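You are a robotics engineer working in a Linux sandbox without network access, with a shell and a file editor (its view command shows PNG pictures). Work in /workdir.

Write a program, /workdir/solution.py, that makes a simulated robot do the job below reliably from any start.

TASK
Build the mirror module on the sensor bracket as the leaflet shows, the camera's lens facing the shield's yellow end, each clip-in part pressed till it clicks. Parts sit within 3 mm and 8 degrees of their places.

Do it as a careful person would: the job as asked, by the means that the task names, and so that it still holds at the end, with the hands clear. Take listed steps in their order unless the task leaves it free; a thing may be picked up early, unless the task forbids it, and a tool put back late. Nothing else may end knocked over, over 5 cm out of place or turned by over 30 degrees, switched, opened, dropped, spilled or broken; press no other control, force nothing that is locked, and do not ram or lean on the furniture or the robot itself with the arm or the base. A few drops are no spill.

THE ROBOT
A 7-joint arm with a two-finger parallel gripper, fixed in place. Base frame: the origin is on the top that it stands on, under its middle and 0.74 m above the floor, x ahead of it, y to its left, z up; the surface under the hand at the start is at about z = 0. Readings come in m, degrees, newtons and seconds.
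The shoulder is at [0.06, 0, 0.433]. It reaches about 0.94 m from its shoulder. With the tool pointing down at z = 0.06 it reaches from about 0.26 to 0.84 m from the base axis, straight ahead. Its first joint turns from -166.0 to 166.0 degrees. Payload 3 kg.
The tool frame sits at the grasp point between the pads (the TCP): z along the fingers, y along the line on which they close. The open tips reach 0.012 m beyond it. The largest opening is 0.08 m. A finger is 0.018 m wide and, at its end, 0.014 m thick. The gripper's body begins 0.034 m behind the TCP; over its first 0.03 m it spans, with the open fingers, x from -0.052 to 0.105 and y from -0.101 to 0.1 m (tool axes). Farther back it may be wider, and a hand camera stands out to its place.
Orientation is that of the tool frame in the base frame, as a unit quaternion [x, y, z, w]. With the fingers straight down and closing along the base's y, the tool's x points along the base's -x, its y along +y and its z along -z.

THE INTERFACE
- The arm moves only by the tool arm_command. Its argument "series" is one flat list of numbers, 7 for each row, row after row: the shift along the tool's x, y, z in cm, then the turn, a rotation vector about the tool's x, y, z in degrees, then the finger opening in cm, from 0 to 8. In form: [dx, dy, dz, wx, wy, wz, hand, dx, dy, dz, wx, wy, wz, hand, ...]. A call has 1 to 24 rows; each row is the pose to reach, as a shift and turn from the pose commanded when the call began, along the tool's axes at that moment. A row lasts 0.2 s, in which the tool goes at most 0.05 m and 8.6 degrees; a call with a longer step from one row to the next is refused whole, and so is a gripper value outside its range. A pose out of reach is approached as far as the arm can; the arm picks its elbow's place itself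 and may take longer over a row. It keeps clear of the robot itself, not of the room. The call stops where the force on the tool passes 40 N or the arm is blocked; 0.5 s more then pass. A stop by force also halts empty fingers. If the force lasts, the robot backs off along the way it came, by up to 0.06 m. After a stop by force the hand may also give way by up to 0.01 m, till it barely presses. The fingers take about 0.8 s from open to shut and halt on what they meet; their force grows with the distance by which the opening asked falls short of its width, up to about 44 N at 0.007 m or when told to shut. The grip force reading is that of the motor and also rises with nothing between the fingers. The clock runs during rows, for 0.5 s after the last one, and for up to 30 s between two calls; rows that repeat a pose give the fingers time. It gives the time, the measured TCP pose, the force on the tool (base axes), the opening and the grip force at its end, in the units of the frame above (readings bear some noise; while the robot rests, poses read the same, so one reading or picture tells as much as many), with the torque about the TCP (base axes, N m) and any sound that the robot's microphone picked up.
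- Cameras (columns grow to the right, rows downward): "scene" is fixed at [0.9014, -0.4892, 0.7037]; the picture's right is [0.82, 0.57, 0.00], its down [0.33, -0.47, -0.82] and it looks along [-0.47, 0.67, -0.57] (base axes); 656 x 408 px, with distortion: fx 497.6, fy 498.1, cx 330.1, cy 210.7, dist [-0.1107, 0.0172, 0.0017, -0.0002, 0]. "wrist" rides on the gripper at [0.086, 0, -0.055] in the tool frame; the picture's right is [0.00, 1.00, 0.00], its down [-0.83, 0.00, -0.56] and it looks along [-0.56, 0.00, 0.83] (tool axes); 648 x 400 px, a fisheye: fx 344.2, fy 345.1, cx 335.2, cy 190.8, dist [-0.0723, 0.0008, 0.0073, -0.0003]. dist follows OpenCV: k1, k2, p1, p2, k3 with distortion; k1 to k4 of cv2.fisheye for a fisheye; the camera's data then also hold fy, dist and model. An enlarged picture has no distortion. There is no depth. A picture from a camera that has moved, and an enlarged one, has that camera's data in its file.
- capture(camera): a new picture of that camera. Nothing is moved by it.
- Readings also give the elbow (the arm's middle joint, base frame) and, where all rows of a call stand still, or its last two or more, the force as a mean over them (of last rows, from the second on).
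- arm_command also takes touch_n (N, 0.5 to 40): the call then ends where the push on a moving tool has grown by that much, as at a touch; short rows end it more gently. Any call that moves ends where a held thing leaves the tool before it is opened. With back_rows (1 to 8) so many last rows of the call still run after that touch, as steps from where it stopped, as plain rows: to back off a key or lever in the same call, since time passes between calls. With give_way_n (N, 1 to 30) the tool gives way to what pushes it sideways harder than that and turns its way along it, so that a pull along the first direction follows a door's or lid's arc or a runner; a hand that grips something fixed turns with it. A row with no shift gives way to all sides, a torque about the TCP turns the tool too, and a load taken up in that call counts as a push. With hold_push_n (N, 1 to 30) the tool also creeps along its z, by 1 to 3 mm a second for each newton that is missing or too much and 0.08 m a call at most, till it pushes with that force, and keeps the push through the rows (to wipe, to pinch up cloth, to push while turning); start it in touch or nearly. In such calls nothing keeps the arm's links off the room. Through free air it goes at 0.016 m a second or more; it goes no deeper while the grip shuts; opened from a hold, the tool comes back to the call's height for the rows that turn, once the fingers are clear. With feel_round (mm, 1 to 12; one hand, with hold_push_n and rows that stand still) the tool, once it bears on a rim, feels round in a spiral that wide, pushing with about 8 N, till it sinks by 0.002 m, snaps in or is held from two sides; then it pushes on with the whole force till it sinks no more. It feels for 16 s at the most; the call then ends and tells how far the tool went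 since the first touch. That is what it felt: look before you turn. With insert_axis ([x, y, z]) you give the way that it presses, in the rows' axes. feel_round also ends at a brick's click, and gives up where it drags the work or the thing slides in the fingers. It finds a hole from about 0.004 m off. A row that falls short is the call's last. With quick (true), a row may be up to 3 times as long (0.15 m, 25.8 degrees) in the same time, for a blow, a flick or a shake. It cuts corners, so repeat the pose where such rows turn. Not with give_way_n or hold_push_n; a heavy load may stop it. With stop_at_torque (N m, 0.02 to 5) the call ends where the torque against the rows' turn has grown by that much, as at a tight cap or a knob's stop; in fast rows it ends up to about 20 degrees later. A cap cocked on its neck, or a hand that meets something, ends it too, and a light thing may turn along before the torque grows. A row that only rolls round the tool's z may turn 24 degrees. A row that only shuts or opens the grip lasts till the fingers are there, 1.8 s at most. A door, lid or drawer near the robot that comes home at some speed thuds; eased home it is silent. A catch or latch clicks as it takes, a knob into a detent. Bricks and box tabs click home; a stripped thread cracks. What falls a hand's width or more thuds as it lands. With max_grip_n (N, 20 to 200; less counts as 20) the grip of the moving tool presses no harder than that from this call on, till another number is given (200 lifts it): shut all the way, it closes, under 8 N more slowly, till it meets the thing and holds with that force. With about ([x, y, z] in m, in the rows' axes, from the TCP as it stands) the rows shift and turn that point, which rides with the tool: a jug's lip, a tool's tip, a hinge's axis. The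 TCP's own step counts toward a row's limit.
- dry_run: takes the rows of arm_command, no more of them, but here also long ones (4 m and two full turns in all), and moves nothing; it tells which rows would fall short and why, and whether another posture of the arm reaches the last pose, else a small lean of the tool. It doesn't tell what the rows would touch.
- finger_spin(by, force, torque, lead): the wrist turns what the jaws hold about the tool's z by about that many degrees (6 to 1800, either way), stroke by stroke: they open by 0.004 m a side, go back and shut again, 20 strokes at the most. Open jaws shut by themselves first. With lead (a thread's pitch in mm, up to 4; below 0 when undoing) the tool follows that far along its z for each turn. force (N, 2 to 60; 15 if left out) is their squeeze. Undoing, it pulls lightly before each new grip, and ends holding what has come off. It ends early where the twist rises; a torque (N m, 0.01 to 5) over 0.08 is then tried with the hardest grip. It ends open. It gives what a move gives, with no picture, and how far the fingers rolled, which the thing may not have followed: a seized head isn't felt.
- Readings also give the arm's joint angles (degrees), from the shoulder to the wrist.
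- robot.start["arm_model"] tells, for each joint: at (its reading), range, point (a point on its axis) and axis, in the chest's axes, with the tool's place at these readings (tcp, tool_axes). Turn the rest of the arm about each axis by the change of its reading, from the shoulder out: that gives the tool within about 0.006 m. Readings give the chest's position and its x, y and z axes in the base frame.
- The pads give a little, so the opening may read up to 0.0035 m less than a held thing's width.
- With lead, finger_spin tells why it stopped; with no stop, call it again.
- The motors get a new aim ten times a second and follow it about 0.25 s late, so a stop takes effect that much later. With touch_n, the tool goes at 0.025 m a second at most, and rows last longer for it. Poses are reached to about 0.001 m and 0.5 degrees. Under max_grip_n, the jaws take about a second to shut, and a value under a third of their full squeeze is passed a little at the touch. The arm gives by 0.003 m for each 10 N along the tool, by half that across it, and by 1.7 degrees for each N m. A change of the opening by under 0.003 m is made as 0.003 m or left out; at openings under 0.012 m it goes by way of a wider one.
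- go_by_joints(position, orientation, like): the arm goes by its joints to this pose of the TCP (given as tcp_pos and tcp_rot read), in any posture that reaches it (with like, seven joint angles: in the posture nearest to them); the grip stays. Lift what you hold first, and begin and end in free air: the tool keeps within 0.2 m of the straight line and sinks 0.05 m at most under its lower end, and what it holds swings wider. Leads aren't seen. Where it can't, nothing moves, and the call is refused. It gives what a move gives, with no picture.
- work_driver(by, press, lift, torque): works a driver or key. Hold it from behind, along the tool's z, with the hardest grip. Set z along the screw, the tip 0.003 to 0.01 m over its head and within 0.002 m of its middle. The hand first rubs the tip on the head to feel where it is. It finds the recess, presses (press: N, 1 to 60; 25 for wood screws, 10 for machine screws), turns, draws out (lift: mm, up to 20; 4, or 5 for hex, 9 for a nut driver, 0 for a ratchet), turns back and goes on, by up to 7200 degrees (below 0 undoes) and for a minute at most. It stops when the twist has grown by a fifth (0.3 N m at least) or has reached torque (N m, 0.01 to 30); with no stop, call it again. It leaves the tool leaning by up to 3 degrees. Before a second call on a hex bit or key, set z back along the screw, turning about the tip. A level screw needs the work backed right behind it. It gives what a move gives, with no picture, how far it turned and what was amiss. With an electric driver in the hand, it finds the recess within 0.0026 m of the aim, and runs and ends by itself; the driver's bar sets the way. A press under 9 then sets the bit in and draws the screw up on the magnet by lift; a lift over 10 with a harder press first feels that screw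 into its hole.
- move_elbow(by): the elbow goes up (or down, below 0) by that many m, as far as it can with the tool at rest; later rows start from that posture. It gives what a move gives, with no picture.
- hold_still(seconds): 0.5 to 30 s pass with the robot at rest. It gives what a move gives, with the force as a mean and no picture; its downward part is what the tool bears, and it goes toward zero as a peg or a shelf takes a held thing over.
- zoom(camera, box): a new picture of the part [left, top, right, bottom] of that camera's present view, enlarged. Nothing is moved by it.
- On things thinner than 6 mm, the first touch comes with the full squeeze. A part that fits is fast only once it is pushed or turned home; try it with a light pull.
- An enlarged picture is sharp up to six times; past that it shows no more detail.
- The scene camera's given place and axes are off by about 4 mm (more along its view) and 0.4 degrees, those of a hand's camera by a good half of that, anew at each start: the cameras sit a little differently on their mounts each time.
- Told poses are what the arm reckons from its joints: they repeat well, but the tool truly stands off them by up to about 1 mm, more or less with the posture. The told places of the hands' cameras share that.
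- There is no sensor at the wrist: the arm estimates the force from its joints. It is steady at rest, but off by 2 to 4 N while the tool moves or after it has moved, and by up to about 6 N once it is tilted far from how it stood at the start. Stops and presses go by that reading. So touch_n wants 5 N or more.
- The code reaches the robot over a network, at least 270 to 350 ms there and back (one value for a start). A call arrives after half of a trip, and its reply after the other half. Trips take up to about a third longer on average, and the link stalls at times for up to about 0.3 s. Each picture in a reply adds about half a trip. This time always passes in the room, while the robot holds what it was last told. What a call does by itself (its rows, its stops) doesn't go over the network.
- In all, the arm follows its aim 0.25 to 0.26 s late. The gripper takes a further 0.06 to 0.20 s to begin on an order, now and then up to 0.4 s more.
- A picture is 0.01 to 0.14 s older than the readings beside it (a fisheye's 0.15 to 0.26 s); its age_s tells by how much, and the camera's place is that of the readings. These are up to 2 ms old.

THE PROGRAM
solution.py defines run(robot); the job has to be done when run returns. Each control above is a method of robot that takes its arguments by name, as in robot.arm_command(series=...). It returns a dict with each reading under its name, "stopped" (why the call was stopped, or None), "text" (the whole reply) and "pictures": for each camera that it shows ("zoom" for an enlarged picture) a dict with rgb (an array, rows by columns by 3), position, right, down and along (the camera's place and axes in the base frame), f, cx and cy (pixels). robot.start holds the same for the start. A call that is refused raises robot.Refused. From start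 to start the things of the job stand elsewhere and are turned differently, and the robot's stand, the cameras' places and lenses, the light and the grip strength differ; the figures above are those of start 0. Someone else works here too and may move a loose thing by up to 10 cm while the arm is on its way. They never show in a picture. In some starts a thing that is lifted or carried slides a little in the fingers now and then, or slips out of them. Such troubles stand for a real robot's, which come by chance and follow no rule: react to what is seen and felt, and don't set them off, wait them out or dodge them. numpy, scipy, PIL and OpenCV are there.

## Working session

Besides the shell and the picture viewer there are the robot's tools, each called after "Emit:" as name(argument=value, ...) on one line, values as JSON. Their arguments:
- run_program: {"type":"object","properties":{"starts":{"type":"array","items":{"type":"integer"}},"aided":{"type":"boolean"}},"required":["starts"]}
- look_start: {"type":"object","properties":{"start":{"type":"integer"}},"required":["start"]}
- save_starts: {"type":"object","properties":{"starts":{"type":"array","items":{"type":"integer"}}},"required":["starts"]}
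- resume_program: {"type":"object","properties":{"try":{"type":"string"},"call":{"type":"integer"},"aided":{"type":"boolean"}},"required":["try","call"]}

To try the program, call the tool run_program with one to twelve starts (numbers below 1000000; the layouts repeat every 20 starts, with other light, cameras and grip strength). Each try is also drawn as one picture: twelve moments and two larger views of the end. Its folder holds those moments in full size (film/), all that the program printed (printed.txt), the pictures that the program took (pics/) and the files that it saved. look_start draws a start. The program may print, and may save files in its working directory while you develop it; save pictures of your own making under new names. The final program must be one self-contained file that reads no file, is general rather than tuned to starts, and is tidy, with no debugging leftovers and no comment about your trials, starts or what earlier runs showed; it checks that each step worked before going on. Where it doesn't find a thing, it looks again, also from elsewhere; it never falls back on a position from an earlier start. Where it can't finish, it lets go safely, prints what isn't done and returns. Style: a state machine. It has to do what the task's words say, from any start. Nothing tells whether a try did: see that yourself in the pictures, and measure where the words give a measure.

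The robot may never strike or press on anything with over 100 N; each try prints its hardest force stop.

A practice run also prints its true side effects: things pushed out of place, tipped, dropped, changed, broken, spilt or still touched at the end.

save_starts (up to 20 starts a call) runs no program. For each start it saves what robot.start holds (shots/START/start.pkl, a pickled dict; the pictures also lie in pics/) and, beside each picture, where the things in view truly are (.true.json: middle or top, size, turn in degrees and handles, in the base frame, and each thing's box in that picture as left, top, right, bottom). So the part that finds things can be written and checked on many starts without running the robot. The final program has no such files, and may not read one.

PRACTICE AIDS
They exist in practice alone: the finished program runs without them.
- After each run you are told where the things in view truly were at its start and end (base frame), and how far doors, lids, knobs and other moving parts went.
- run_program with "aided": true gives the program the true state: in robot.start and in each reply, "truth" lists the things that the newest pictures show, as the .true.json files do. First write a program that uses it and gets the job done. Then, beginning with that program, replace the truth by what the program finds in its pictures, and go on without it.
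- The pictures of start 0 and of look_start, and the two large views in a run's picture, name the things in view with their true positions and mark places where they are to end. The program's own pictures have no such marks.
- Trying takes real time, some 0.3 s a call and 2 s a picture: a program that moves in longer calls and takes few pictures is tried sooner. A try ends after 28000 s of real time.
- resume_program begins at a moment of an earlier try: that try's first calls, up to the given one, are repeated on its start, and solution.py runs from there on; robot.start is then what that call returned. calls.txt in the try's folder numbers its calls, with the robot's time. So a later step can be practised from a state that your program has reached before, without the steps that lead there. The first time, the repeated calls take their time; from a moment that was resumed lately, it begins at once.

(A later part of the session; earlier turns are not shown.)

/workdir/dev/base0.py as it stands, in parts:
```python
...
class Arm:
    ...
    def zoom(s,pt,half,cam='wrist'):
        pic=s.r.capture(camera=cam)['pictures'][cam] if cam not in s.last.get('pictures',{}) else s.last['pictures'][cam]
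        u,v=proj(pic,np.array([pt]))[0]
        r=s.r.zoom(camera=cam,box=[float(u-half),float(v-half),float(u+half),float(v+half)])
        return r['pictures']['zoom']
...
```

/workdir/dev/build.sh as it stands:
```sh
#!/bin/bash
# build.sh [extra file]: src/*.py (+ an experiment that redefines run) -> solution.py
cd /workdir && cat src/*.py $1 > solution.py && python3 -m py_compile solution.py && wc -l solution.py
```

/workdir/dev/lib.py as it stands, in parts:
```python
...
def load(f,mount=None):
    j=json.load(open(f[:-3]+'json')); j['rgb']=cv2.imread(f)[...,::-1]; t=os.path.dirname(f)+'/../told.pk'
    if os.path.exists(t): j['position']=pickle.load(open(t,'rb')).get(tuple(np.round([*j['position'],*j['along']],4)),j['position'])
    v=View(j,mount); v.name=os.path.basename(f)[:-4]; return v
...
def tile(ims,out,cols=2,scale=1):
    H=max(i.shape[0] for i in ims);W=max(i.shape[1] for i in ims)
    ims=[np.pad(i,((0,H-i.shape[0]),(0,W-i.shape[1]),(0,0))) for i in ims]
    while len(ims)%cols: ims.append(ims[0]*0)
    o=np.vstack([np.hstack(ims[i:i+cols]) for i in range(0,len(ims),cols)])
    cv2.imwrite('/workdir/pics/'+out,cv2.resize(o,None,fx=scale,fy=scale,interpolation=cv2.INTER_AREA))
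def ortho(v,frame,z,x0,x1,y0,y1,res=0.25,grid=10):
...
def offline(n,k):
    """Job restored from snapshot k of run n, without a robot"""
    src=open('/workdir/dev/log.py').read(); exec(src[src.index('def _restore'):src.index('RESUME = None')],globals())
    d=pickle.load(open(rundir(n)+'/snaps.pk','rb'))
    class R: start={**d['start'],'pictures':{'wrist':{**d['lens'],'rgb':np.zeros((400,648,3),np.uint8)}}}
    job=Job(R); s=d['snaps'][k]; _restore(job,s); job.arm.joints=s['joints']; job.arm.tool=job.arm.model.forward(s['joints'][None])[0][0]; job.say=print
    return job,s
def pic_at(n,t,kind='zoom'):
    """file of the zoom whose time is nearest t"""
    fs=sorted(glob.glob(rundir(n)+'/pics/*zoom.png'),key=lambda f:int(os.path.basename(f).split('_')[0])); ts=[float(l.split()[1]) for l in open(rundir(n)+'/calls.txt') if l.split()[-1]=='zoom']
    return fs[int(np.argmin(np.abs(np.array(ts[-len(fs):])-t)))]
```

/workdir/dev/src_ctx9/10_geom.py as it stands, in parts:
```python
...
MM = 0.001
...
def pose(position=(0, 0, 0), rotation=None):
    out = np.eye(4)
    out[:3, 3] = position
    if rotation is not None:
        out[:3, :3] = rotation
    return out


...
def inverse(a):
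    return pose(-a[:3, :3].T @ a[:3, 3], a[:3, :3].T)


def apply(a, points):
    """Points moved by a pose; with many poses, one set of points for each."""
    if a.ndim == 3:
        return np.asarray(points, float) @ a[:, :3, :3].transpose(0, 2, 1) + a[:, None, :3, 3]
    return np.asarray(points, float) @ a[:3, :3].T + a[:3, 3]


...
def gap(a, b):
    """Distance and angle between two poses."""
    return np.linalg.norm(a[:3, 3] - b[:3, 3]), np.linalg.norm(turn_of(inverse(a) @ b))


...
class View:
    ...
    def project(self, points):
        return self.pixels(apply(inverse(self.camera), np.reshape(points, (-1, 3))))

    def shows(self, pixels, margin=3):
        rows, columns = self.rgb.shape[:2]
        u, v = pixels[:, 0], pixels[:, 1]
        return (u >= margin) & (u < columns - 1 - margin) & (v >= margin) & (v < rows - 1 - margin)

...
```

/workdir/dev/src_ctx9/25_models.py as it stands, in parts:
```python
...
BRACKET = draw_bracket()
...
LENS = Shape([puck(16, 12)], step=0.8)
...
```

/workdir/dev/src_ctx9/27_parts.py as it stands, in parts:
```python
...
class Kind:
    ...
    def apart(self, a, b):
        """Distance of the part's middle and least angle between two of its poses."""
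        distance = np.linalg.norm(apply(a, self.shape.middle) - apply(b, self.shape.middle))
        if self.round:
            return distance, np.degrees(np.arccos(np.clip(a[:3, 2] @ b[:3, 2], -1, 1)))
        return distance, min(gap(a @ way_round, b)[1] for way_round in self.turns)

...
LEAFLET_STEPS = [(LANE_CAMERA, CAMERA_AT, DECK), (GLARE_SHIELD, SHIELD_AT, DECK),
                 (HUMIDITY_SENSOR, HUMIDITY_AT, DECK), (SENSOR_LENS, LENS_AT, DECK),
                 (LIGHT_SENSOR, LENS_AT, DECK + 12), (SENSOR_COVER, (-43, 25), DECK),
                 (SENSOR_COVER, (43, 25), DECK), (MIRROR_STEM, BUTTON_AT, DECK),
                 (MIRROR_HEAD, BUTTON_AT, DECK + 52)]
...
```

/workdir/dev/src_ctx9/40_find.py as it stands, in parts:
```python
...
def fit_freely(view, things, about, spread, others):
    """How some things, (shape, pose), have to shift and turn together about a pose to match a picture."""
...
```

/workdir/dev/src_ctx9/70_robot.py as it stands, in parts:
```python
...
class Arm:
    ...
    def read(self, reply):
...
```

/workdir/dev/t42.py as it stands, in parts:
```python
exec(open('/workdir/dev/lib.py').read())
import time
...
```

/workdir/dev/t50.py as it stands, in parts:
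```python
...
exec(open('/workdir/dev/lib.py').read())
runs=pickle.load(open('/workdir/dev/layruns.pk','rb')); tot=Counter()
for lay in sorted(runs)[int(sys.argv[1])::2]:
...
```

```bash
cd /workdir; grep -v -E "press \[|^ *[0-9]+ *$" runs/039_start93/log.txt | cut -c1-170 | head -70
```

```text
 252 -- snap 0 call 124
 252 == light sensor: cost 9.3 w 40 lean 54 > 54 seat False tilt 0 > 0
 257   look [0.03, 0.04] 0.30
 257 survey: 4806 open, worth 0.96, missing ['light sensor']
 261 survey: 2858 open, worth 0.96, missing ['light sensor']
 265 survey: 2030 open, worth 0.81, missing ['light sensor']
 270 survey: 1703 open, worth 0.81, missing ['light sensor']
 274    light sensor=0.20
 274    light sensor=0.79
 274 survey: 532 open, worth 0.34, missing []
 274 -- snap 1 call 142
 274 == light sensor: cost 5.7 w 0 lean 65 > 65 seat False tilt 0 > 0
 286   look [0.69, 0.69] 0.69
 286     moved [2.   0.49 0.01] 0.0
 297   drag touch [-0.33 -0.03 -2.98] [-0.4  0.8  9.7]
 322   drag end [-1.13 -0.28 -3.97] [-0.6  1.2  7.5]
 326   look [0.01, 0.01] 0.01
 326 survey: 4773 open, worth 0.96, missing ['light sensor']
 330    light sensor=0.67
 330 survey: 3350 open, worth 0.96, missing []
 330 -- snap 2 call 162
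 330 == light sensor: cost 7.3 w 40 lean 48 > 48 seat False tilt 0 > 0
 338   look [0.8, 0.8] 0.80
 338     moved [ 0.3  -0.03  0.02] 0.0
 347   grasp off [-0.18  0.47  0.58] width 38.6
 359   in hand 0.98 [ 0.1   0.38 -0.86] [-0.02  0.25 -0.02] snap 3
 364   set down [0.58 0.65 0.45] [0.8 1.4 3.5]
 367 -- snap 4 call 179
 367 == light sensor: cost 0.7 w 40 lean 0 > 0 seat True tilt 0 > 0
 373   look [0.84, 0.84] 0.84
 373     moved [0.4  0.89 0.36] 0.0
 382   grasp off [ 0.14 -0.67  0.86] width 38.6
 393   in hand 0.81 [ 0.24  0.41 -0.9 ] [-0.14 -0.17 -0.05] snap 5
 393   seat 0.76 [ 0.06 -0.34  0.17] [ 0.16  0.05 -0.06]
 398   over [0.49 0.26 7.12] [-0.13  0.09 -0.32]
 412   seat 0.79 [0.08 0.11 0.02] [ 0.16  0.12 -0.01]
 412   check 0.88 [0.11 0.15 0.45] [-0.36  0.12  0.04]
 412 -- snap 6 call 201
 412 == sensor cover: cost 4.8 w 56 lean 30 > 30 seat False tilt 0 > 0
 425   look [0.98, 0.98, 0.17, 0.98, 0.17] 0.98
 425     moved [1.2  0.61 0.27] 0.0
 434   grasp off [-0.28 -0.34  0.26] width 55.7
 447   in hand 0.92 [ 0.28  0.29 -0.1 ] [-0.1  -0.04  0.21] snap 7
 451   set down [1.17 0.93 0.63] [1.3 2.4 1.9]
 455 -- snap 8 call 219
 455 == sensor cover: cost 0.0 w 56 lean 0 > 0 seat True tilt 0 > 0
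 460   look [0.92, 0.92, 0.14, 0.93, 0.14] 0.92
 460     moved [1.19 0.91 0.39] 0.2
 469   grasp off [ 0.48 -0.12  0.19] width 55.4
      [471] stopped in row 5: the held thing left the tool; the commanded pose is now the measured one
 471   in B frame [-0.06 -0.28  0.1 ] from 0.071 to 0.305 call 226
 471   LOST at [0.37 0.37 0.1 ] stopped in row 5: the held thing left the tool; the commanded pose is now the measured one
 477 survey: 4911 open, worth 0.97, missing ['sensor cover']
 480    leads [(0.3, array([0.52, 0.13]), 0.14), (np.float64(0.01), array([0.37, 0.36]), np.float64(0.075))]
 480   -- examine snap 10 call 232
 498   examine sensor cover [0.37 0.36 0.  ] r 0.08 views 3 share 0.88 [0.37 0.36 0.02] tilt 0
 498   -- examine snap 11 call 242
 520   examine sensor cover [0.37 0.36 0.02] r 0.02 views 3 share 0.90 [0.37 0.36 0.02] tilt 0
 520 -- snap 12 call 252
 520 == sensor cover: cost 0.0 w 56 lean 0 > 0 seat True tilt 0 > 0
 528   look [0.92, 0.92, 0.13, 0.92, 0.13] 0.92
 528     moved [-0.14  0.12  0.18] 0.0
 537   grasp off [-0.08 -0.46 -0.92] width 55.4
 549   in hand 0.86 [-0.69  0.31  0.46] [-0.2  -0.6   0.37] snap 13
 549   seat 0.77 [-0.22 -0.27  0.04] [-0.07  0.09 -0.04]
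 554   over [ 0.07 -0.11  9.09] [-0.12 -0.06  0.03]
 571   seat 0.78 [-0.04 -0.12  0.11] [-0.04  0.14  0.  ]
 571   check 0.94 [-0.02  0.02  0.27] [0.04 0.11 0.  ]
 571 -- snap 14 call 276
 571 == sensor cover: cost 0.0 w 56 lean 0 > 0 seat True tilt 0 > 0
```

```bash
cd /workdir; grep -E "==|LOST|examine [a-z]+ [a-z]+ \[|replan|check|failed" runs/039_start93/log.txt | cut -c1-150 | tail -n +12
```

```text
 571   check 0.94 [-0.02  0.02  0.27] [0.04 0.11 0.  ]
 571 == sensor cover: cost 0.0 w 56 lean 0 > 0 seat True tilt 0 > 0
 619   check 0.95 [ 0.02 -0.03  0.25] [ 0.02 -0.13  0.01]
 619 == mirror stem: cost 5.8 w 18 lean 33 > 60 seat False tilt 93 > 0
 658 == mirror stem: cost 0.0 w 18 lean 0 > 0 seat True tilt 0 > 0
 706   check 0.72 [-0.06  0.03  0.15] [-0.16  0.   -0.04]
 706 == mirror head: cost 0.2 w 56 lean 0 > 0 seat True tilt 0 > 0
 724   LOST at [ 0.36 -0.16  0.09] stopped in row 7: the held thing left the tool; the commanded pose is now the measured one
 752   examine mirror head [ 0.35 -0.24  0.  ] r 0.11 views 3 share 0.84 [ 0.35 -0.23  0.01] tilt 180
 776   examine mirror head [ 0.35 -0.23  0.01] r 0.02 views 3 share 0.84 [ 0.35 -0.23  0.01] tilt 180
 776 == mirror head: cost 13.0 w 56 lean 36 > 54 seat False tilt 180 > 90
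 821   LOST at [ 0.43 -0.24  0.08] stopped in row 6: the held thing left the tool; the commanded pose is now the measured one
 854   examine mirror head [ 0.38 -0.24  0.  ] r 0.11 views 3 share 0.86 [ 0.38 -0.24  0.01] tilt 180
 876   examine mirror head [ 0.38 -0.24  0.01] r 0.02 views 3 share 0.87 [ 0.38 -0.24  0.01] tilt 180
 876 == mirror head: cost 13.0 w 56 lean 36 > 54 seat False tilt 180 > 90
 958   examine mirror head [ 0.38 -0.16  0.11] r 0.03 views 3 share 0.65 [ 0.38 -0.16  0.11] tilt 90
 958 == mirror head: cost 5.6 w 56 lean 60 > 30 seat False tilt 90 > 0
1023   examine mirror head [ 0.38 -0.16  0.01] r 0.03 views 3 share 0.77 [ 0.38 -0.16  0.01] tilt 0
1023 == mirror head: cost 0.2 w 56 lean 0 > 0 seat True tilt 0 > 0
1040   LOST at [ 0.38 -0.16  0.09] stopped in row 5: the held thing left the tool; the commanded pose is now the measured one
1069   examine mirror head [ 0.38 -0.16  0.  ] r 0.11 views 3 share 0.70 [ 0.38 -0.16  0.01] tilt 0
1090   examine mirror head [ 0.38 -0.16  0.01] r 0.02 views 3 share 0.79 [ 0.38 -0.16  0.01] tilt 1
1090 == mirror head: cost 0.2 w 56 lean 0 > 0 seat True tilt 0 > 0
1145   check 0.77 [-0.03  0.06  0.38] [0.04 0.21 0.17]
```

```bash
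cd /workdir; cat dev/x4.py; cat dev/final.sh; cat dev/sum.sh
```

```text
# experiment: parts are let fall once on their first carry; the job has to recover by itself
_rng = np.random.default_rng()
_dropped, _carry = set(), Job.carry
def _carry2(self):
    arm = self.arm
    if self.step in _dropped or self.step not in DROP or self.move.pick is None:
        return _carry(self)
    _dropped.add(self.step)
    far = _rng.uniform(*DROP_WHERE)
    begin = arm.tool[:3, 3].copy()
    self.travel(self.move.put.joints)
    if not self.holds():
        return self.lost
    end = arm.tool[:3, 3].copy()
    way = unit((end - begin) * [1, 1, 0])
    spot = end - way * min(far, np.linalg.norm((end - begin)[:2]))
    spot[2] = max(end[2], _rng.uniform(0.11, 0.16))
    arm.line(raised(arm.tool, spot[2] - end[2]))
    start = pose(spot - 0.06 * way, arm.tool[:3, :3] @ turn([0, _rng.uniform(-12, 12), 0]))
    arm.line(start)
    arm.opening = 0.08
    arm.line(pose(0.08 * way) @ start, 0.02)
    self.say(f"  FORCED drop {far:.2f}")
    return self.lost
Job.carry = _carry2
#!/bin/bash
# final.sh: the tidy build
cd /workdir && cat src/*.py | grep -v '#dbg$' > solution.py && python3 -m py_compile solution.py && wc -l solution.py
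#!/bin/bash
# sum.sh RUN: the notable lines of each log
for d in /workdir/runs/$(printf %03d $1)_*; do echo "--- ${d##*_} $(tail -1 $d/printed.txt)"; grep -h "LOST\|B frame\|TRUE\|failed\|refused\|Stuck\|Error\|40 N\|out of reach\|heard\|w 0 lean" $d/log.txt | cut -c1-${2:-130} | head -${3:-12}; done
```

```bash
cd /workdir; echo "DROP, DROP_WHERE = range(9), (0.0, 0.25)" > /tmp/cfg.py; dev/build.sh "dev/log.py /tmp/cfg.py dev/x4.py"
```

```text
2573 solution.py
```

Emit:
run_program(starts=[101,104,108,112])

```text
start 101: the program ran to its end; ended at 1391 s after 646 calls; force stops 0; side effects: none; picture: runs/040_start101/film.png
truly, at the start (base frame, m): sensor lens middle [0.6, -0.231, 0.006], turned -44.0 degrees; glare shield middle [0.467, -0.325, 0.011], turned -113.0 degrees; lane camera middle [0.284, -0.095, 0.011], turned 2.0 degrees; light sensor middle [0.655, -0.406, 0.008], turned 114.0 degrees; humidity sensor middle [0.524, -0.407, 0.009], turned 56.0 degrees; sensor cover middle [0.329, 0.034, 0.018], turned -43.0 degrees; sensor cover middle [0.211, 0.177, 0.018], turned -124.0 degrees; mirror stem middle [0.669, -0.202, 0.012], turned -114.0 degrees; mirror head middle [0.627, -0.515, 0.013], turned 133.0 degrees; leaflet middle [0.732, 0.016, 0.133], turned -36.0 degrees
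truly, at the end (base frame, m): sensor cover middle [0.493, -0.069, 0.04], turned -45.0 degrees; sensor cover middle [0.554, -0.129, 0.04], turned -45.0 degrees; mirror head middle [0.455, -0.168, 0.087], turned 135.0 degrees; leaflet middle [0.732, 0.016, 0.133], turned -36.0 degrees
The mirror module is built.
step 9

start 104: the program ran to its end; ended at 1261 s after 605 calls; force stops 0; side effects: none; picture: runs/040_start104/film.png
truly, at the start (base frame, m): sensor lens middle [0.669, -0.187, 0.006], turned 129.0 degrees; glare shield middle [0.332, 0.079, 0.011], turned 151.0 degrees; lane camera middle [0.325, -0.276, 0.011], turned 178.0 degrees; light sensor middle [0.521, -0.384, 0.008], turned 164.0 degrees; humidity sensor middle [0.647, -0.479, 0.009], turned -49.0 degrees; sensor cover middle [0.255, -0.047, 0.018], turned -130.0 degrees; sensor cover middle [0.222, 0.11, 0.018], turned -67.0 degrees; mirror stem middle [0.608, -0.569, 0.012], turned -50.0 degrees; mirror head middle [0.785, -0.299, 0.013], turned 121.0 degrees; leaflet middle [0.673, 0.127, 0.133], turned -47.0 degrees
truly, at the end (base frame, m): sensor cover middle [0.493, -0.069, 0.04], turned -45.0 degrees; sensor cover middle [0.554, -0.129, 0.04], turned 135.0 degrees; mirror stem middle [0.455, -0.168, 0.053], turned -45.0 degrees; mirror head middle [0.455, -0.168, 0.087], turned -45.0 degrees; leaflet middle [0.673, 0.127, 0.133], turned -47.0 degrees
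The mirror module is built.
step 9

start 108: the program ran to its end; ended at 1570 s after 745 calls; force stops 0; side effects: none; picture: runs/040_start108/film.png
truly, at the start (base frame, m): sensor lens middle [0.638, 0.242, 0.006], turned -117.0 degrees; glare shield middle [0.302, 0.094, 0.011], turned 7.0 degrees; lane camera middle [0.471, 0.121, 0.011], turned 126.0 degrees; light sensor middle [0.593, 0.4, 0.008], turned -37.0 degrees; humidity sensor middle [0.632, 0.179, 0.009], turned -6.0 degrees; sensor cover middle [0.207, 0.195, 0.018], turned 0.0 degrees; sensor cover middle [0.215, 0.379, 0.018], turned -119.0 degrees; mirror stem middle [0.746, 0.144, 0.012], turned -86.0 degrees; mirror head middle [0.763, 0.299, 0.013], turned -88.0 degrees; leaflet middle [0.433, 0.59, 0.133], turned -11.0 degrees; primer swab carton middle [-0.14, 0.58, 0.055], turned 2.0 degrees
truly, at the end (base frame, m): sensor cover middle [0.483, 0.3, 0.04], turned 0.0 degrees; sensor cover middle [0.397, 0.3, 0.04], turned 0.0 degrees; mirror stem middle [0.44, 0.203, 0.053], turned 0.0 degrees; mirror head middle [0.44, 0.203, 0.088], turned 0.0 degrees; leaflet middle [0.433, 0.59, 0.133], turned -11.0 degrees
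The mirror module is built.
step 9

start 112: the program ran to its end; ended at 1596 s after 743 calls; force stops 0; side effects: none; picture: runs/040_start112/film.png
truly, at the start (base frame, m): sensor lens middle [0.102, -0.518, 0.006], turned 125.0 degrees; glare shield middle [0.294, -0.271, 0.011], turned 69.0 degrees; lane camera middle [0.189, -0.304, 0.011], turned -114.0 degrees; light sensor middle [0.037, -0.528, 0.008], turned -98.0 degrees; humidity sensor middle [0.086, -0.631, 0.009], turned -166.0 degrees; sensor cover middle [0.187, -0.181, 0.018], turned 28.0 degrees; sensor cover middle [0.066, -0.318, 0.018], turned -22.0 degrees; mirror stem middle [0.216, -0.718, 0.012], turned -116.0 degrees; mirror head middle [0.363, -0.606, 0.013], turned 3.0 degrees; leaflet middle [0.513, -0.335, 0.133], turned -86.0 degrees
truly, at the end (base frame, m): sensor cover middle [0.3, -0.397, 0.04], turned -90.0 degrees; sensor cover middle [0.3, -0.483, 0.04], turned -90.0 degrees; mirror stem middle [0.203, -0.44, 0.053], turned -90.0 degrees; mirror head middle [0.203, -0.44, 0.087], turned 90.0 degrees; leaflet middle [0.513, -0.335, 0.133], turned -86.0 degrees
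The mirror module is built.
step 9
```

```bash
cd /workdir; dev/final.sh; python3 dev/lint.py; grep -n -i -E "dbg|debug|say\(|_snap|open\(|pickle|truth|start [0-9]|run [0-9]|todo|VERBOSE|print\(" solution.py; sed -n 1,40p solution.py; awk 'length>120' solution.py | wc -l; cp solution.py dev/final_a.py
```

```text
2427 solution.py
1892:        print(f"Not fitted: {', '.join(left)} ({self.trouble})." if left else "The mirror module is built.")
"""Builds the mirror module on the sensor bracket.

The hand camera finds the bracket and the parts by fitting their drawings to the edges in its
pictures.  A state machine then fetches each part in the leaflet's order, lines it up over its
seat, presses it home and checks it.  Lengths are in metres, drawings in millimetres, angles in
degrees; a pose is a 4 x 4 matrix.
"""
import itertools
from collections import Counter, namedtuple
from functools import cached_property

import cv2
import numpy as np
from scipy.sparse import csr_matrix
from scipy.sparse.csgraph import dijkstra
from scipy.spatial import ConvexHull
from scipy.spatial.transform import Rotation

MM = 0.001
UP = np.array([0.0, 0.0, 1.0])
DOWN = np.diag([-1.0, 1.0, -1.0, 1.0])          # the tool pointing down, closing along y


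# ---------------------------------------------------------------------------------------- poses

def turn(vector):
    """Rotation matrix of a rotation vector in degrees."""
    return cv2.Rodrigues(np.radians(np.asarray(vector, float)))[0]


def turn_of(matrix):
    """Rotation vector, in degrees, of a rotation matrix or a pose."""
    return Rotation.from_matrix(matrix[:3, :3]).as_rotvec(degrees=True)


def pose(position=(0, 0, 0), rotation=None):
    out = np.eye(4)
    out[:3, 3] = position
    if rotation is not None:
        out[:3, :3] = rotation
0
```

Emit:
run_program(starts=[120,121,122,123,124,125,126,127,128,129])

```text
start 120: the program ran to its end; ended at 683 s after 332 calls; force stops 0; side effects: none; picture: runs/041_start120/film.png
truly, at the start (base frame, m): sensor lens middle [0.592, -0.004, 0.006], turned 158.0 degrees; glare shield middle [0.208, 0.146, 0.011], turned -179.0 degrees; lane camera middle [0.329, 0.084, 0.011], turned 33.0 degrees; light sensor middle [0.623, 0.239, 0.008], turned -10.0 degrees; humidity sensor middle [0.65, 0.139, 0.009], turned -119.0 degrees; sensor cover middle [0.198, 0.287, 0.018], turned -71.0 degrees; sensor cover middle [0.024, 0.38, 0.018], turned 3.0 degrees; mirror stem middle [0.542, 0.148, 0.012], turned 114.0 degrees; mirror head middle [0.675, 0.349, 0.013], turned -170.0 degrees
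truly, at the end (base frame, m): sensor cover middle [0.397, 0.3, 0.04], turned 180.0 degrees; sensor cover middle [0.483, 0.3, 0.04], turned 180.0 degrees; mirror stem middle [0.44, 0.203, 0.053], turned -180.0 degrees; mirror head middle [0.44, 0.203, 0.087], turned -180.0 degrees; leaflet middle [0.442, 0.594, 0.133], turned -4.0 degrees
The mirror module is built.

start 121: the program ran to its end; ended at 622 s after 297 calls; force stops 0; side effects: none; picture: runs/041_start121/film.png
truly, at the start (base frame, m): sensor lens middle [0.6, -0.231, 0.006], turned -44.0 degrees; glare shield middle [0.467, -0.325, 0.011], turned -113.0 degrees; lane camera middle [0.284, -0.095, 0.011], turned 2.0 degrees; light sensor middle [0.655, -0.406, 0.008], turned 114.0 degrees; humidity sensor middle [0.524, -0.407, 0.009], turned 56.0 degrees; sensor cover middle [0.329, 0.034, 0.018], turned -43.0 degrees; sensor cover middle [0.211, 0.177, 0.018], turned -124.0 degrees; mirror stem middle [0.669, -0.202, 0.012], turned -114.0 degrees; mirror head middle [0.627, -0.515, 0.013], turned 133.0 degrees
truly, at the end (base frame, m): sensor cover middle [0.493, -0.069, 0.04], turned -45.0 degrees; sensor cover middle [0.554, -0.129, 0.04], turned -45.0 degrees; mirror head middle [0.455, -0.168, 0.087], turned -45.0 degrees; leaflet middle [0.732, 0.016, 0.133], turned -36.0 degrees
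The mirror module is built.

start 122: the program ran to its end; ended at 623 s after 302 calls; force stops 0; side effects: none; picture: runs/041_start122/film.png
truly, at the start (base frame, m): sensor lens middle [0.643, -0.516, 0.006], turned 90.0 degrees; glare shield middle [0.309, -0.169, 0.011], turned 13.0 degrees; lane camera middle [0.339, 0.099, 0.011], turned 9.0 degrees; light sensor middle [0.659, -0.139, 0.008], turned -48.0 degrees; humidity sensor middle [0.782, -0.104, 0.009], turned 46.0 degrees; sensor cover middle [0.225, 0.014, 0.018], turned -56.0 degrees; sensor cover middle [0.226, 0.267, 0.018], turned -66.0 degrees; mirror stem middle [0.582, -0.204, 0.012], turned -83.0 degrees; mirror head middle [0.598, -0.399, 0.013], turned 53.0 degrees; leaflet middle [0.638, 0.172, 0.133], turned -63.0 degrees
truly, at the end (base frame, m): sensor cover middle [0.483, -0.059, 0.04], turned -45.0 degrees; sensor cover middle [0.422, 0.002, 0.04], turned 135.0 degrees; mirror stem middle [0.384, -0.097, 0.053], turned -45.0 degrees; mirror head middle [0.384, -0.097, 0.087], turned -45.0 degrees; leaflet middle [0.638, 0.172, 0.133], turned -63.0 degrees
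The mirror module is built.

start 123: the program ran to its end; ended at 612 s after 294 calls; force stops 0; side effects: none; picture: runs/041_start123/film.png
truly, at the start (base frame, m): sensor lens middle [0.598, 0.223, 0.006], turned -17.0 degrees; glare shield middle [0.276, 0.294, 0.011], turned -80.0 degrees; lane camera middle [0.274, 0.172, 0.011], turned -18.0 degrees; light sensor middle [0.375, 0.092, 0.008], turned -28.0 degrees; humidity sensor middle [0.871, 0.112, 0.009], turned -113.0 degrees; sensor cover middle [0.187, 0.254, 0.018], turned 7.0 degrees; sensor cover middle [0.127, 0.416, 0.018], turned 168.0 degrees; mirror stem middle [0.557, 0.052, 0.012], turned -68.0 degrees; mirror head middle [0.723, 0.356, 0.013], turned -172.0 degrees; leaflet middle [0.461, 0.564, 0.133], turned 7.0 degrees; primer swab carton middle [-0.14, 0.58, 0.055], turned 2.0 degrees; lens tissue carton middle [-0.14, 0.33, 0.033], turned -4.0 degrees
truly, at the end (base frame, m): sensor cover middle [0.483, 0.3, 0.04], turned 0.0 degrees; sensor cover middle [0.397, 0.3, 0.04], turned 0.0 degrees; mirror head middle [0.44, 0.203, 0.087], turned -180.0 degrees; leaflet middle [0.461, 0.564, 0.133], turned 7.0 degrees
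The mirror module is built.

start 124: the program ran to its end; ended at 642 s after 318 calls; force stops 0; side effects: none; picture: runs/041_start124/film.png
truly, at the start (base frame, m): sensor lens middle [0.669, -0.187, 0.006], turned 129.0 degrees; glare shield middle [0.332, 0.079, 0.011], turned 151.0 degrees; lane camera middle [0.325, -0.276, 0.011], turned 178.0 degrees; light sensor middle [0.521, -0.384, 0.008], turned 164.0 degrees; humidity sensor middle [0.647, -0.479, 0.009], turned -49.0 degrees; sensor cover middle [0.255, -0.047, 0.018], turned -130.0 degrees; sensor cover middle [0.222, 0.11, 0.018], turned -67.0 degrees; mirror stem middle [0.608, -0.569, 0.012], turned -50.0 degrees; mirror head middle [0.785, -0.299, 0.013], turned 121.0 degrees; leaflet middle [0.673, 0.127, 0.133], turned -47.0 degrees; lens tissue carton middle [0.134, 0.332, 0.033], turned -49.0 degrees
truly, at the end (base frame, m): sensor cover middle [0.493, -0.069, 0.04], turned -45.0 degrees; sensor cover middle [0.554, -0.129, 0.04], turned -45.0 degrees; mirror stem middle [0.455, -0.168, 0.053], turned -45.0 degrees; mirror head middle [0.455, -0.168, 0.088], turned -45.0 degrees; leaflet middle [0.673, 0.127, 0.133], turned -47.0 degrees
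The mirror module is built.

start 125: the program ran to its end; ended at 762 s after 369 calls; force stops 0; side effects: none; picture: runs/041_start125/film.png
truly, at the start (base frame, m): sensor lens middle [0.789, 0.088, 0.006], turned 39.0 degrees; glare shield middle [0.302, 0.036, 0.011], turned 133.0 degrees; lane camera middle [0.39, 0.08, 0.011], turned 170.0 degrees; light sensor middle [0.707, 0.079, 0.008], turned 72.0 degrees; humidity sensor middle [0.501, 0.122, 0.009], turned 40.0 degrees; sensor cover middle [0.232, 0.221, 0.018], turned 13.0 degrees; sensor cover middle [0.053, 0.412, 0.018], turned 131.0 degrees; mirror stem middle [0.6, 0.401, 0.012], turned 59.0 degrees; mirror head middle [0.662, 0.265, 0.013], turned -178.0 degrees
truly, at the end (base frame, m): sensor cover middle [0.483, 0.3, 0.04], turned 180.0 degrees; sensor cover middle [0.397, 0.3, 0.04], turned 0.0 degrees; mirror head middle [0.44, 0.203, 0.087], turned 180.0 degrees; leaflet middle [0.49, 0.597, 0.133], turned 3.0 degrees
The mirror module is built.

start 126: the program ran to its end; ended at 665 s after 311 calls; force stops 0; side effects: none; picture: runs/041_start126/film.png
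truly, at the start (base frame, m): sensor lens middle [0.849, 0.133, 0.006], turned 36.0 degrees; glare shield middle [0.427, 0.084, 0.011], turned 53.0 degrees; lane camera middle [0.302, 0.021, 0.011], turned -68.0 degrees; light sensor middle [0.637, 0.009, 0.008], turned -26.0 degrees; humidity sensor middle [0.489, 0.079, 0.009], turned -106.0 degrees; sensor cover middle [0.163, 0.242, 0.018], turned 2.0 degrees; sensor cover middle [0.157, 0.444, 0.018], turned 30.0 degrees; mirror stem middle [0.635, 0.23, 0.012], turned 135.0 degrees; mirror head middle [0.83, 0.289, 0.013], turned -46.0 degrees; leaflet middle [0.492, 0.541, 0.133], turned 5.0 degrees
truly, at the end (base frame, m): sensor cover middle [0.397, 0.3, 0.04], turned 0.0 degrees; sensor cover middle [0.483, 0.3, 0.04], turned 0.0 degrees; mirror stem middle [0.44, 0.203, 0.053], turned 0.0 degrees; mirror head middle [0.44, 0.203, 0.087], turned 0.0 degrees; leaflet middle [0.492, 0.541, 0.133], turned 5.0 degrees
The mirror module is built.

start 127: the program ran to its end; ended at 696 s after 345 calls; force stops 0; side effects: none; picture: runs/041_start127/film.png
truly, at the start (base frame, m): sensor lens middle [0.709, 0.075, 0.006], turned 124.0 degrees; glare shield middle [0.229, 0.304, 0.011], turned 71.0 degrees; lane camera middle [0.425, 0.094, 0.011], turned 145.0 degrees; light sensor middle [0.572, 0.233, 0.008], turned 56.0 degrees; humidity sensor middle [0.463, 0.003, 0.009], turned -1.0 degrees; sensor cover middle [0.273, 0.052, 0.018], turned 10.0 degrees; sensor cover middle [0.066, 0.322, 0.018], turned 31.0 degrees; mirror stem middle [0.642, 0.146, 0.012], turned 81.0 degrees; mirror head middle [0.722, 0.263, 0.013], turned 25.0 degrees; leaflet middle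 [0.503, 0.563, 0.133], turned -11.0 degrees
truly, at the end (base frame, m): sensor cover middle [0.397, 0.3, 0.04], turned 180.0 degrees; sensor cover middle [0.483, 0.3, 0.04], turned 0.0 degrees; mirror stem middle [0.44, 0.203, 0.053], turned 0.0 degrees; mirror head middle [0.44, 0.203, 0.087], turned 0.0 degrees; leaflet middle [0.503, 0.563, 0.133], turned -11.0 degrees
The mirror module is built.

start 128: the program ran to its end; ended at 635 s after 310 calls; force stops 0; side effects: none; picture: runs/041_start128/film.png
truly, at the start (base frame, m): sensor lens middle [0.638, 0.242, 0.006], turned -117.0 degrees; glare shield middle [0.302, 0.094, 0.011], turned 7.0 degrees; lane camera middle [0.471, 0.121, 0.011], turned 126.0 degrees; light sensor middle [0.593, 0.4, 0.008], turned -37.0 degrees; humidity sensor middle [0.632, 0.179, 0.009], turned -6.0 degrees; sensor cover middle [0.207, 0.195, 0.018], turned 0.0 degrees; sensor cover middle [0.215, 0.379, 0.018], turned -119.0 degrees; mirror stem middle [0.746, 0.144, 0.012], turned -86.0 degrees; mirror head middle [0.763, 0.299, 0.013], turned -88.0 degrees; leaflet middle [0.433, 0.59, 0.133], turned -11.0 degrees
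truly, at the end (base frame, m): sensor cover middle [0.483, 0.3, 0.04], turned 0.0 degrees; sensor cover middle [0.397, 0.3, 0.04], turned 180.0 degrees; mirror stem middle [0.44, 0.203, 0.053], turned 0.0 degrees; mirror head middle [0.44, 0.203, 0.087], turned -180.0 degrees; leaflet middle [0.433, 0.59, 0.133], turned -11.0 degrees
The mirror module is built.

start 129: the program ran to its end; ended at 765 s after 367 calls; force stops 0; side effects: none; picture: runs/041_start129/film.png
truly, at the start (base frame, m): sensor lens middle [0.618, 0.268, 0.006], turned 50.0 degrees; glare shield middle [0.26, 0.305, 0.011], turned 84.0 degrees; lane camera middle [0.283, 0.211, 0.011], turned 25.0 degrees; light sensor middle [0.82, 0.262, 0.008], turned -7.0 degrees; humidity sensor middle [0.648, 0.133, 0.009], turned 89.0 degrees; sensor cover middle [0.167, 0.214, 0.018], turned -4.0 degrees; sensor cover middle [0.055, 0.361, 0.018], turned 79.0 degrees; mirror stem middle [0.776, 0.167, 0.012], turned 152.0 degrees; mirror head middle [0.783, 0.346, 0.013], turned -180.0 degrees; leaflet middle [0.462, 0.509, 0.133], turned -6.0 degrees
truly, at the end (base frame, m): sensor cover middle [0.483, 0.3, 0.04], turned 0.0 degrees; sensor cover middle [0.397, 0.3, 0.04], turned 0.0 degrees; mirror stem middle [0.44, 0.203, 0.053], turned 180.0 degrees; mirror head middle [0.44, 0.203, 0.087], turned 0.0 degrees; leaflet middle [0.462, 0.509, 0.133], turned -6.0 degrees
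The mirror module is built.
```

```bash
cd /workdir; cat > dev/t52.py <<'E'
# the five inner parts against their seats, in the last picture that shows them all
exec(open('/workdir/dev/lib.py').read())
runs=pickle.load(open('/workdir/dev/layruns.pk','rb')); ims=[]
for d in sorted(glob.glob('runs/%03d_*'%int(sys.argv[1]))):
    s=int(d.split('start')[1]); B=offline(runs[s%20],0)[0].room.bracket
    seats=[(k.shape,B@pose(np.r_[at,h]*MM)) for k,at,h in LEAFLET_STEPS[:5]]; best=(0,None)
    for f in sorted(glob.glob(d+'/pics/*zoom.png')):
        v=load(f); pts=np.array([w[:3,3] for _,w in seats])
        if not v.shows(v.project(pts)).all() or np.linalg.norm(v.camera[:3,3]-B[:3,3])>0.36 or apply(inverse(v.camera),pts)[:,2].min()<0.05: continue
        b,sh=fit_freely(v,[(BRACKET,B),*seats],B,(2,2,2,.3,.3,.3),[]); T=b@inverse(B)
        res=[fit_freely(v,[(a,T@w)],T@w,(1.5,1.5,1.5,2,2,3),[(a2,T@w2) for a2,w2 in seats if a2 is not a]) for a,w in seats if a is not LENS]
        q=min(r[1] for r in res)
        if q>best[0]: best=(q,v,b,[gap(r[0],T@w) for r,(a,w) in zip(res,[x for x in seats if x[0] is not LENS])])
    q,v,b,g=best; print(s,v.name,f'{q:.2f}',' '.join(f'{a*1000:.1f}mm/{c:.1f}' for a,c in g),flush=True)
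    im=ortho(v,b,34,-85,85,-45,95,0.5,0); cv2.putText(im,str(s),(3,14),0,0.55,(0,0,255),2); ims.append(im)
tile(ims,'inner.png',5)
E
OMP_NUM_THREADS=1 python3 dev/t52.py 41; head -5 runs/041_start125/calls.txt; ls runs/041_start125
```

```text
120 014_zoom 0.18 1.6mm/1.7 0.7mm/0.9 0.8mm/1.0 0.6mm/0.3
121 021_zoom 0.22 0.6mm/2.6 1.7mm/2.3 0.8mm/1.3 1.4mm/0.5
122 019_zoom 0.21 0.4mm/0.8 0.8mm/0.6 0.6mm/1.0 0.9mm/0.5
123 195_zoom 0.50 0.5mm/1.1 1.9mm/2.3 1.0mm/0.5 0.3mm/0.7
124 215_zoom 0.48 0.3mm/0.2 1.8mm/2.2 0.6mm/0.2 0.3mm/1.3
125 242_zoom 0.34 1.1mm/2.3 2.0mm/2.6 0.9mm/0.5 0.3mm/0.5
126 016_zoom 0.20 1.3mm/0.2 0.6mm/0.4 1.4mm/1.4 0.5mm/0.1
127 096_zoom 0.27 0.6mm/1.4 0.9mm/1.4 0.4mm/3.2 1.5mm/0.3
128 212_zoom 0.41 1.1mm/2.9 1.9mm/2.4 0.9mm/0.5 0.4mm/0.7
129 010_zoom 0.24 1.2mm/1.8 1.6mm/1.1 1.2mm/1.4 1.2mm/0.6
1 1.7 s arm_command
2 2.0 s capture
3 6.3 s go_by_joints
4 7.6 s hold_still
5 7.9 s capture
calls.txt
film
film.png
pics
printed.txt
solution.py
```

View /workdir/pics/inner.png

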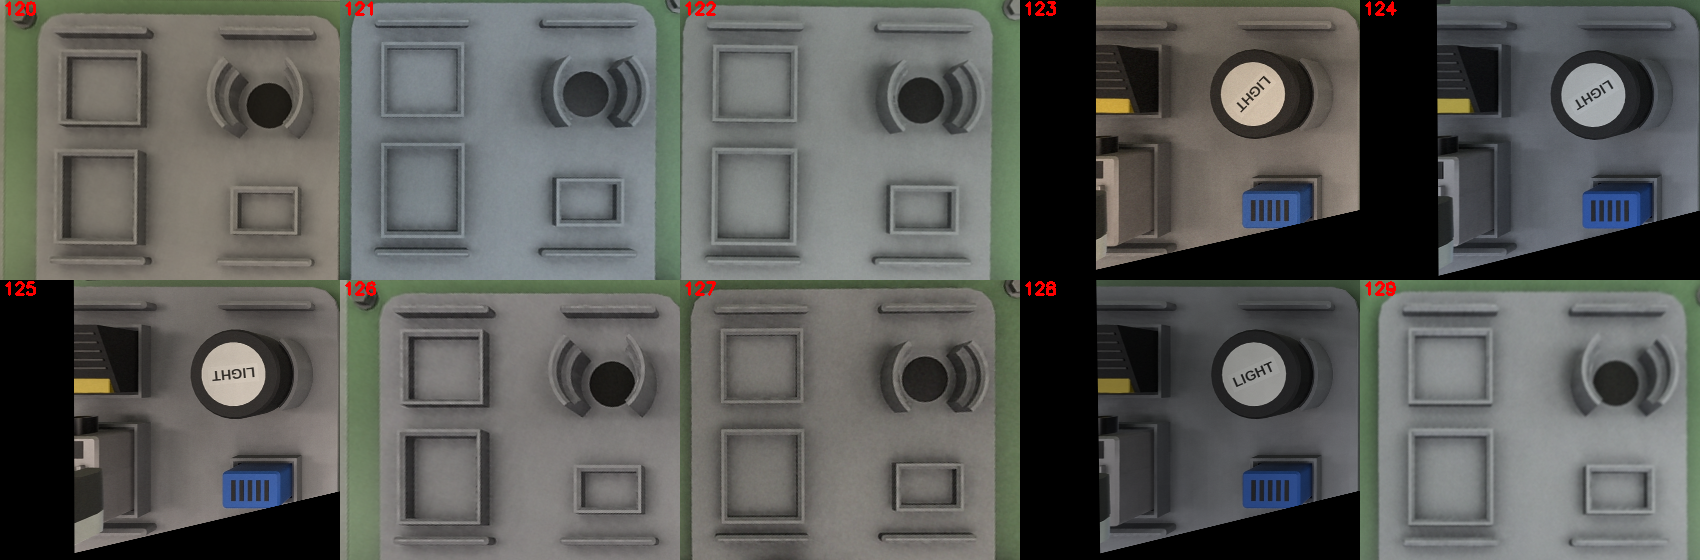

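```bash
cd /workdir; cat > dev/t52.py <<'E'
# each inner part against its seat, in the picture that bears it out best
exec(open('/workdir/dev/lib.py').read())
runs=pickle.load(open('/workdir/dev/layruns.pk','rb')); ims=[]
ds=sorted(glob.glob('runs/%03d_*'%int(sys.argv[1])))
for d in ds:
    s=int(d.split('start')[1]); B=offline(runs[s%20],0)[0].room.bracket; row=[]
    seats=[(k.shape,B@pose(np.r_[at,h]*MM)) for k,at,h in LEAFLET_STEPS[:5]]
    V=[load(f) for f in sorted(glob.glob(d+'/pics/*zoom.png'))]
    for i,(a,w) in enumerate(seats):
        best=(0,None)
        for v in V:
            loc=apply(inverse(v.camera),w[None,:3,3])
            if not 0.03<loc[0,2]<0.26 or np.abs(v.project(w[None,:3,3])[0]-324).max()>200: continue
            b,_=fit_freely(v,[(BRACKET,B),*seats[:i]],w,(2,2,2,.2,.2,.3),[(a,w)]); T=b@inverse(w)
            r,q=fit_freely(v,[(a,b)],b,(1.5,1.5,1.5,2,2,3),[(BRACKET,T@B)]+[(a2,T@w2) for a2,w2 in seats[:i]])
            if q>best[0]: best=(q,v,b,LEAFLET_STEPS[i][0].apart(r,b))
        q,v,b,g=best; row.append(f'{q:.2f} {g[0]*1000:.1f}mm/{g[1]:.1f}')
        im=ortho(v,b,0.012,-48,48,-48,48,0.6,0); cv2.putText(im,str(s),(3,14),0,0.5,(0,0,255),1); ims.append((i,im))
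    print(s,' | '.join(row),flush=True)
tile([im for k in range(5) for i,im in ims if i==k],'inner.png',len(ds))
E
OMP_NUM_THREADS=1 python3 dev/t52.py 41
cat > dev/t53.py <<'E'
# searches after the first survey: calls with wide captures, grouped
import glob,sys
for d in sorted(glob.glob('/workdir/runs/%03d_*'%int(sys.argv[1]))):
    C=[l.split() for l in open(d+'/calls.txt')]; ts=[(int(c[0]),float(c[1])) for c in C if c[3]=='capture']
    first=[float(c[1]) for c in C if c[3]=='arm_command'][1]
    g=[]
    for n,t in ts:
        if t>first and (not g or t-g[-1][-1][1]>25): g.append([(n,t)])
        elif t>first: g[-1].append((n,t))
    print(d.split('start')[1],[(x[0],len(x)) for x in g])
E
python3 dev/t53.py 41
```

```text
120 0.82 2.0mm/0.3 | 0.42 2.3mm/1.6 | 0.67 4.0mm/1.7 | 0.31 2.1mm/1.1 | 0.88 3.8mm/0.4
121 0.31 0.9mm/0.9 | 0.63 2.2mm/0.2 | 0.46 1.4mm/1.1 | 0.59 3.8mm/2.1 | 0.18 0.7mm/0.3
122 0.30 1.9mm/1.1 | 0.35 1.4mm/1.8 | 0.61 2.4mm/1.3 | 0.25 2.8mm/1.2 | 0.87 4.7mm/0.3
123 0.40 0.2mm/0.5 | 0.91 1.4mm/0.6 | 0.84 0.2mm/0.5 | 0.80 0.7mm/0.1 | 0.85 0.5mm/0.4
124 0.82 0.3mm/0.2 | 0.94 1.5mm/0.1 | 0.88 0.2mm/0.1 | 0.80 0.8mm/0.4 | 0.86 0.5mm/0.4
125 0.81 1.3mm/0.2 | 0.94 1.4mm/0.2 | 0.94 0.2mm/0.2 | 0.82 0.4mm/0.2 | 0.89 0.5mm/0.5
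126 0.46 1.8mm/0.7 | 0.41 2.4mm/1.4 | 0.96 1.4mm/0.2 | 0.76 1.9mm/0.2 | 0.90 3.2mm/0.1
127 0.82 1.6mm/0.1 | 0.60 0.4mm/0.4 | 0.94 1.2mm/0.3 | 0.80 0.3mm/0.2 | 0.87 0.6mm/0.4
128 0.81 2.2mm/0.7 | 0.92 1.4mm/0.3 | 0.63 1.0mm/0.4 | 0.79 0.3mm/0.3 | 0.85 0.6mm/0.3
129 0.40 1.8mm/1.0 | 0.63 2.1mm/0.1 | 0.41 0.6mm/0.4 | 0.22 0.8mm/0.2 | 0.80 3.1mm/0.2
120 []
121 []
122 []
123 []
124 []
125 [((140, 277.6), 1), ((155, 306.2), 1), ((322, 662.0), 1)]
126 []
127 [((65, 130.0), 1), ((148, 294.7), 1)]
128 []
129 [((81, 160.1), 1), ((200, 398.7), 1)]
```

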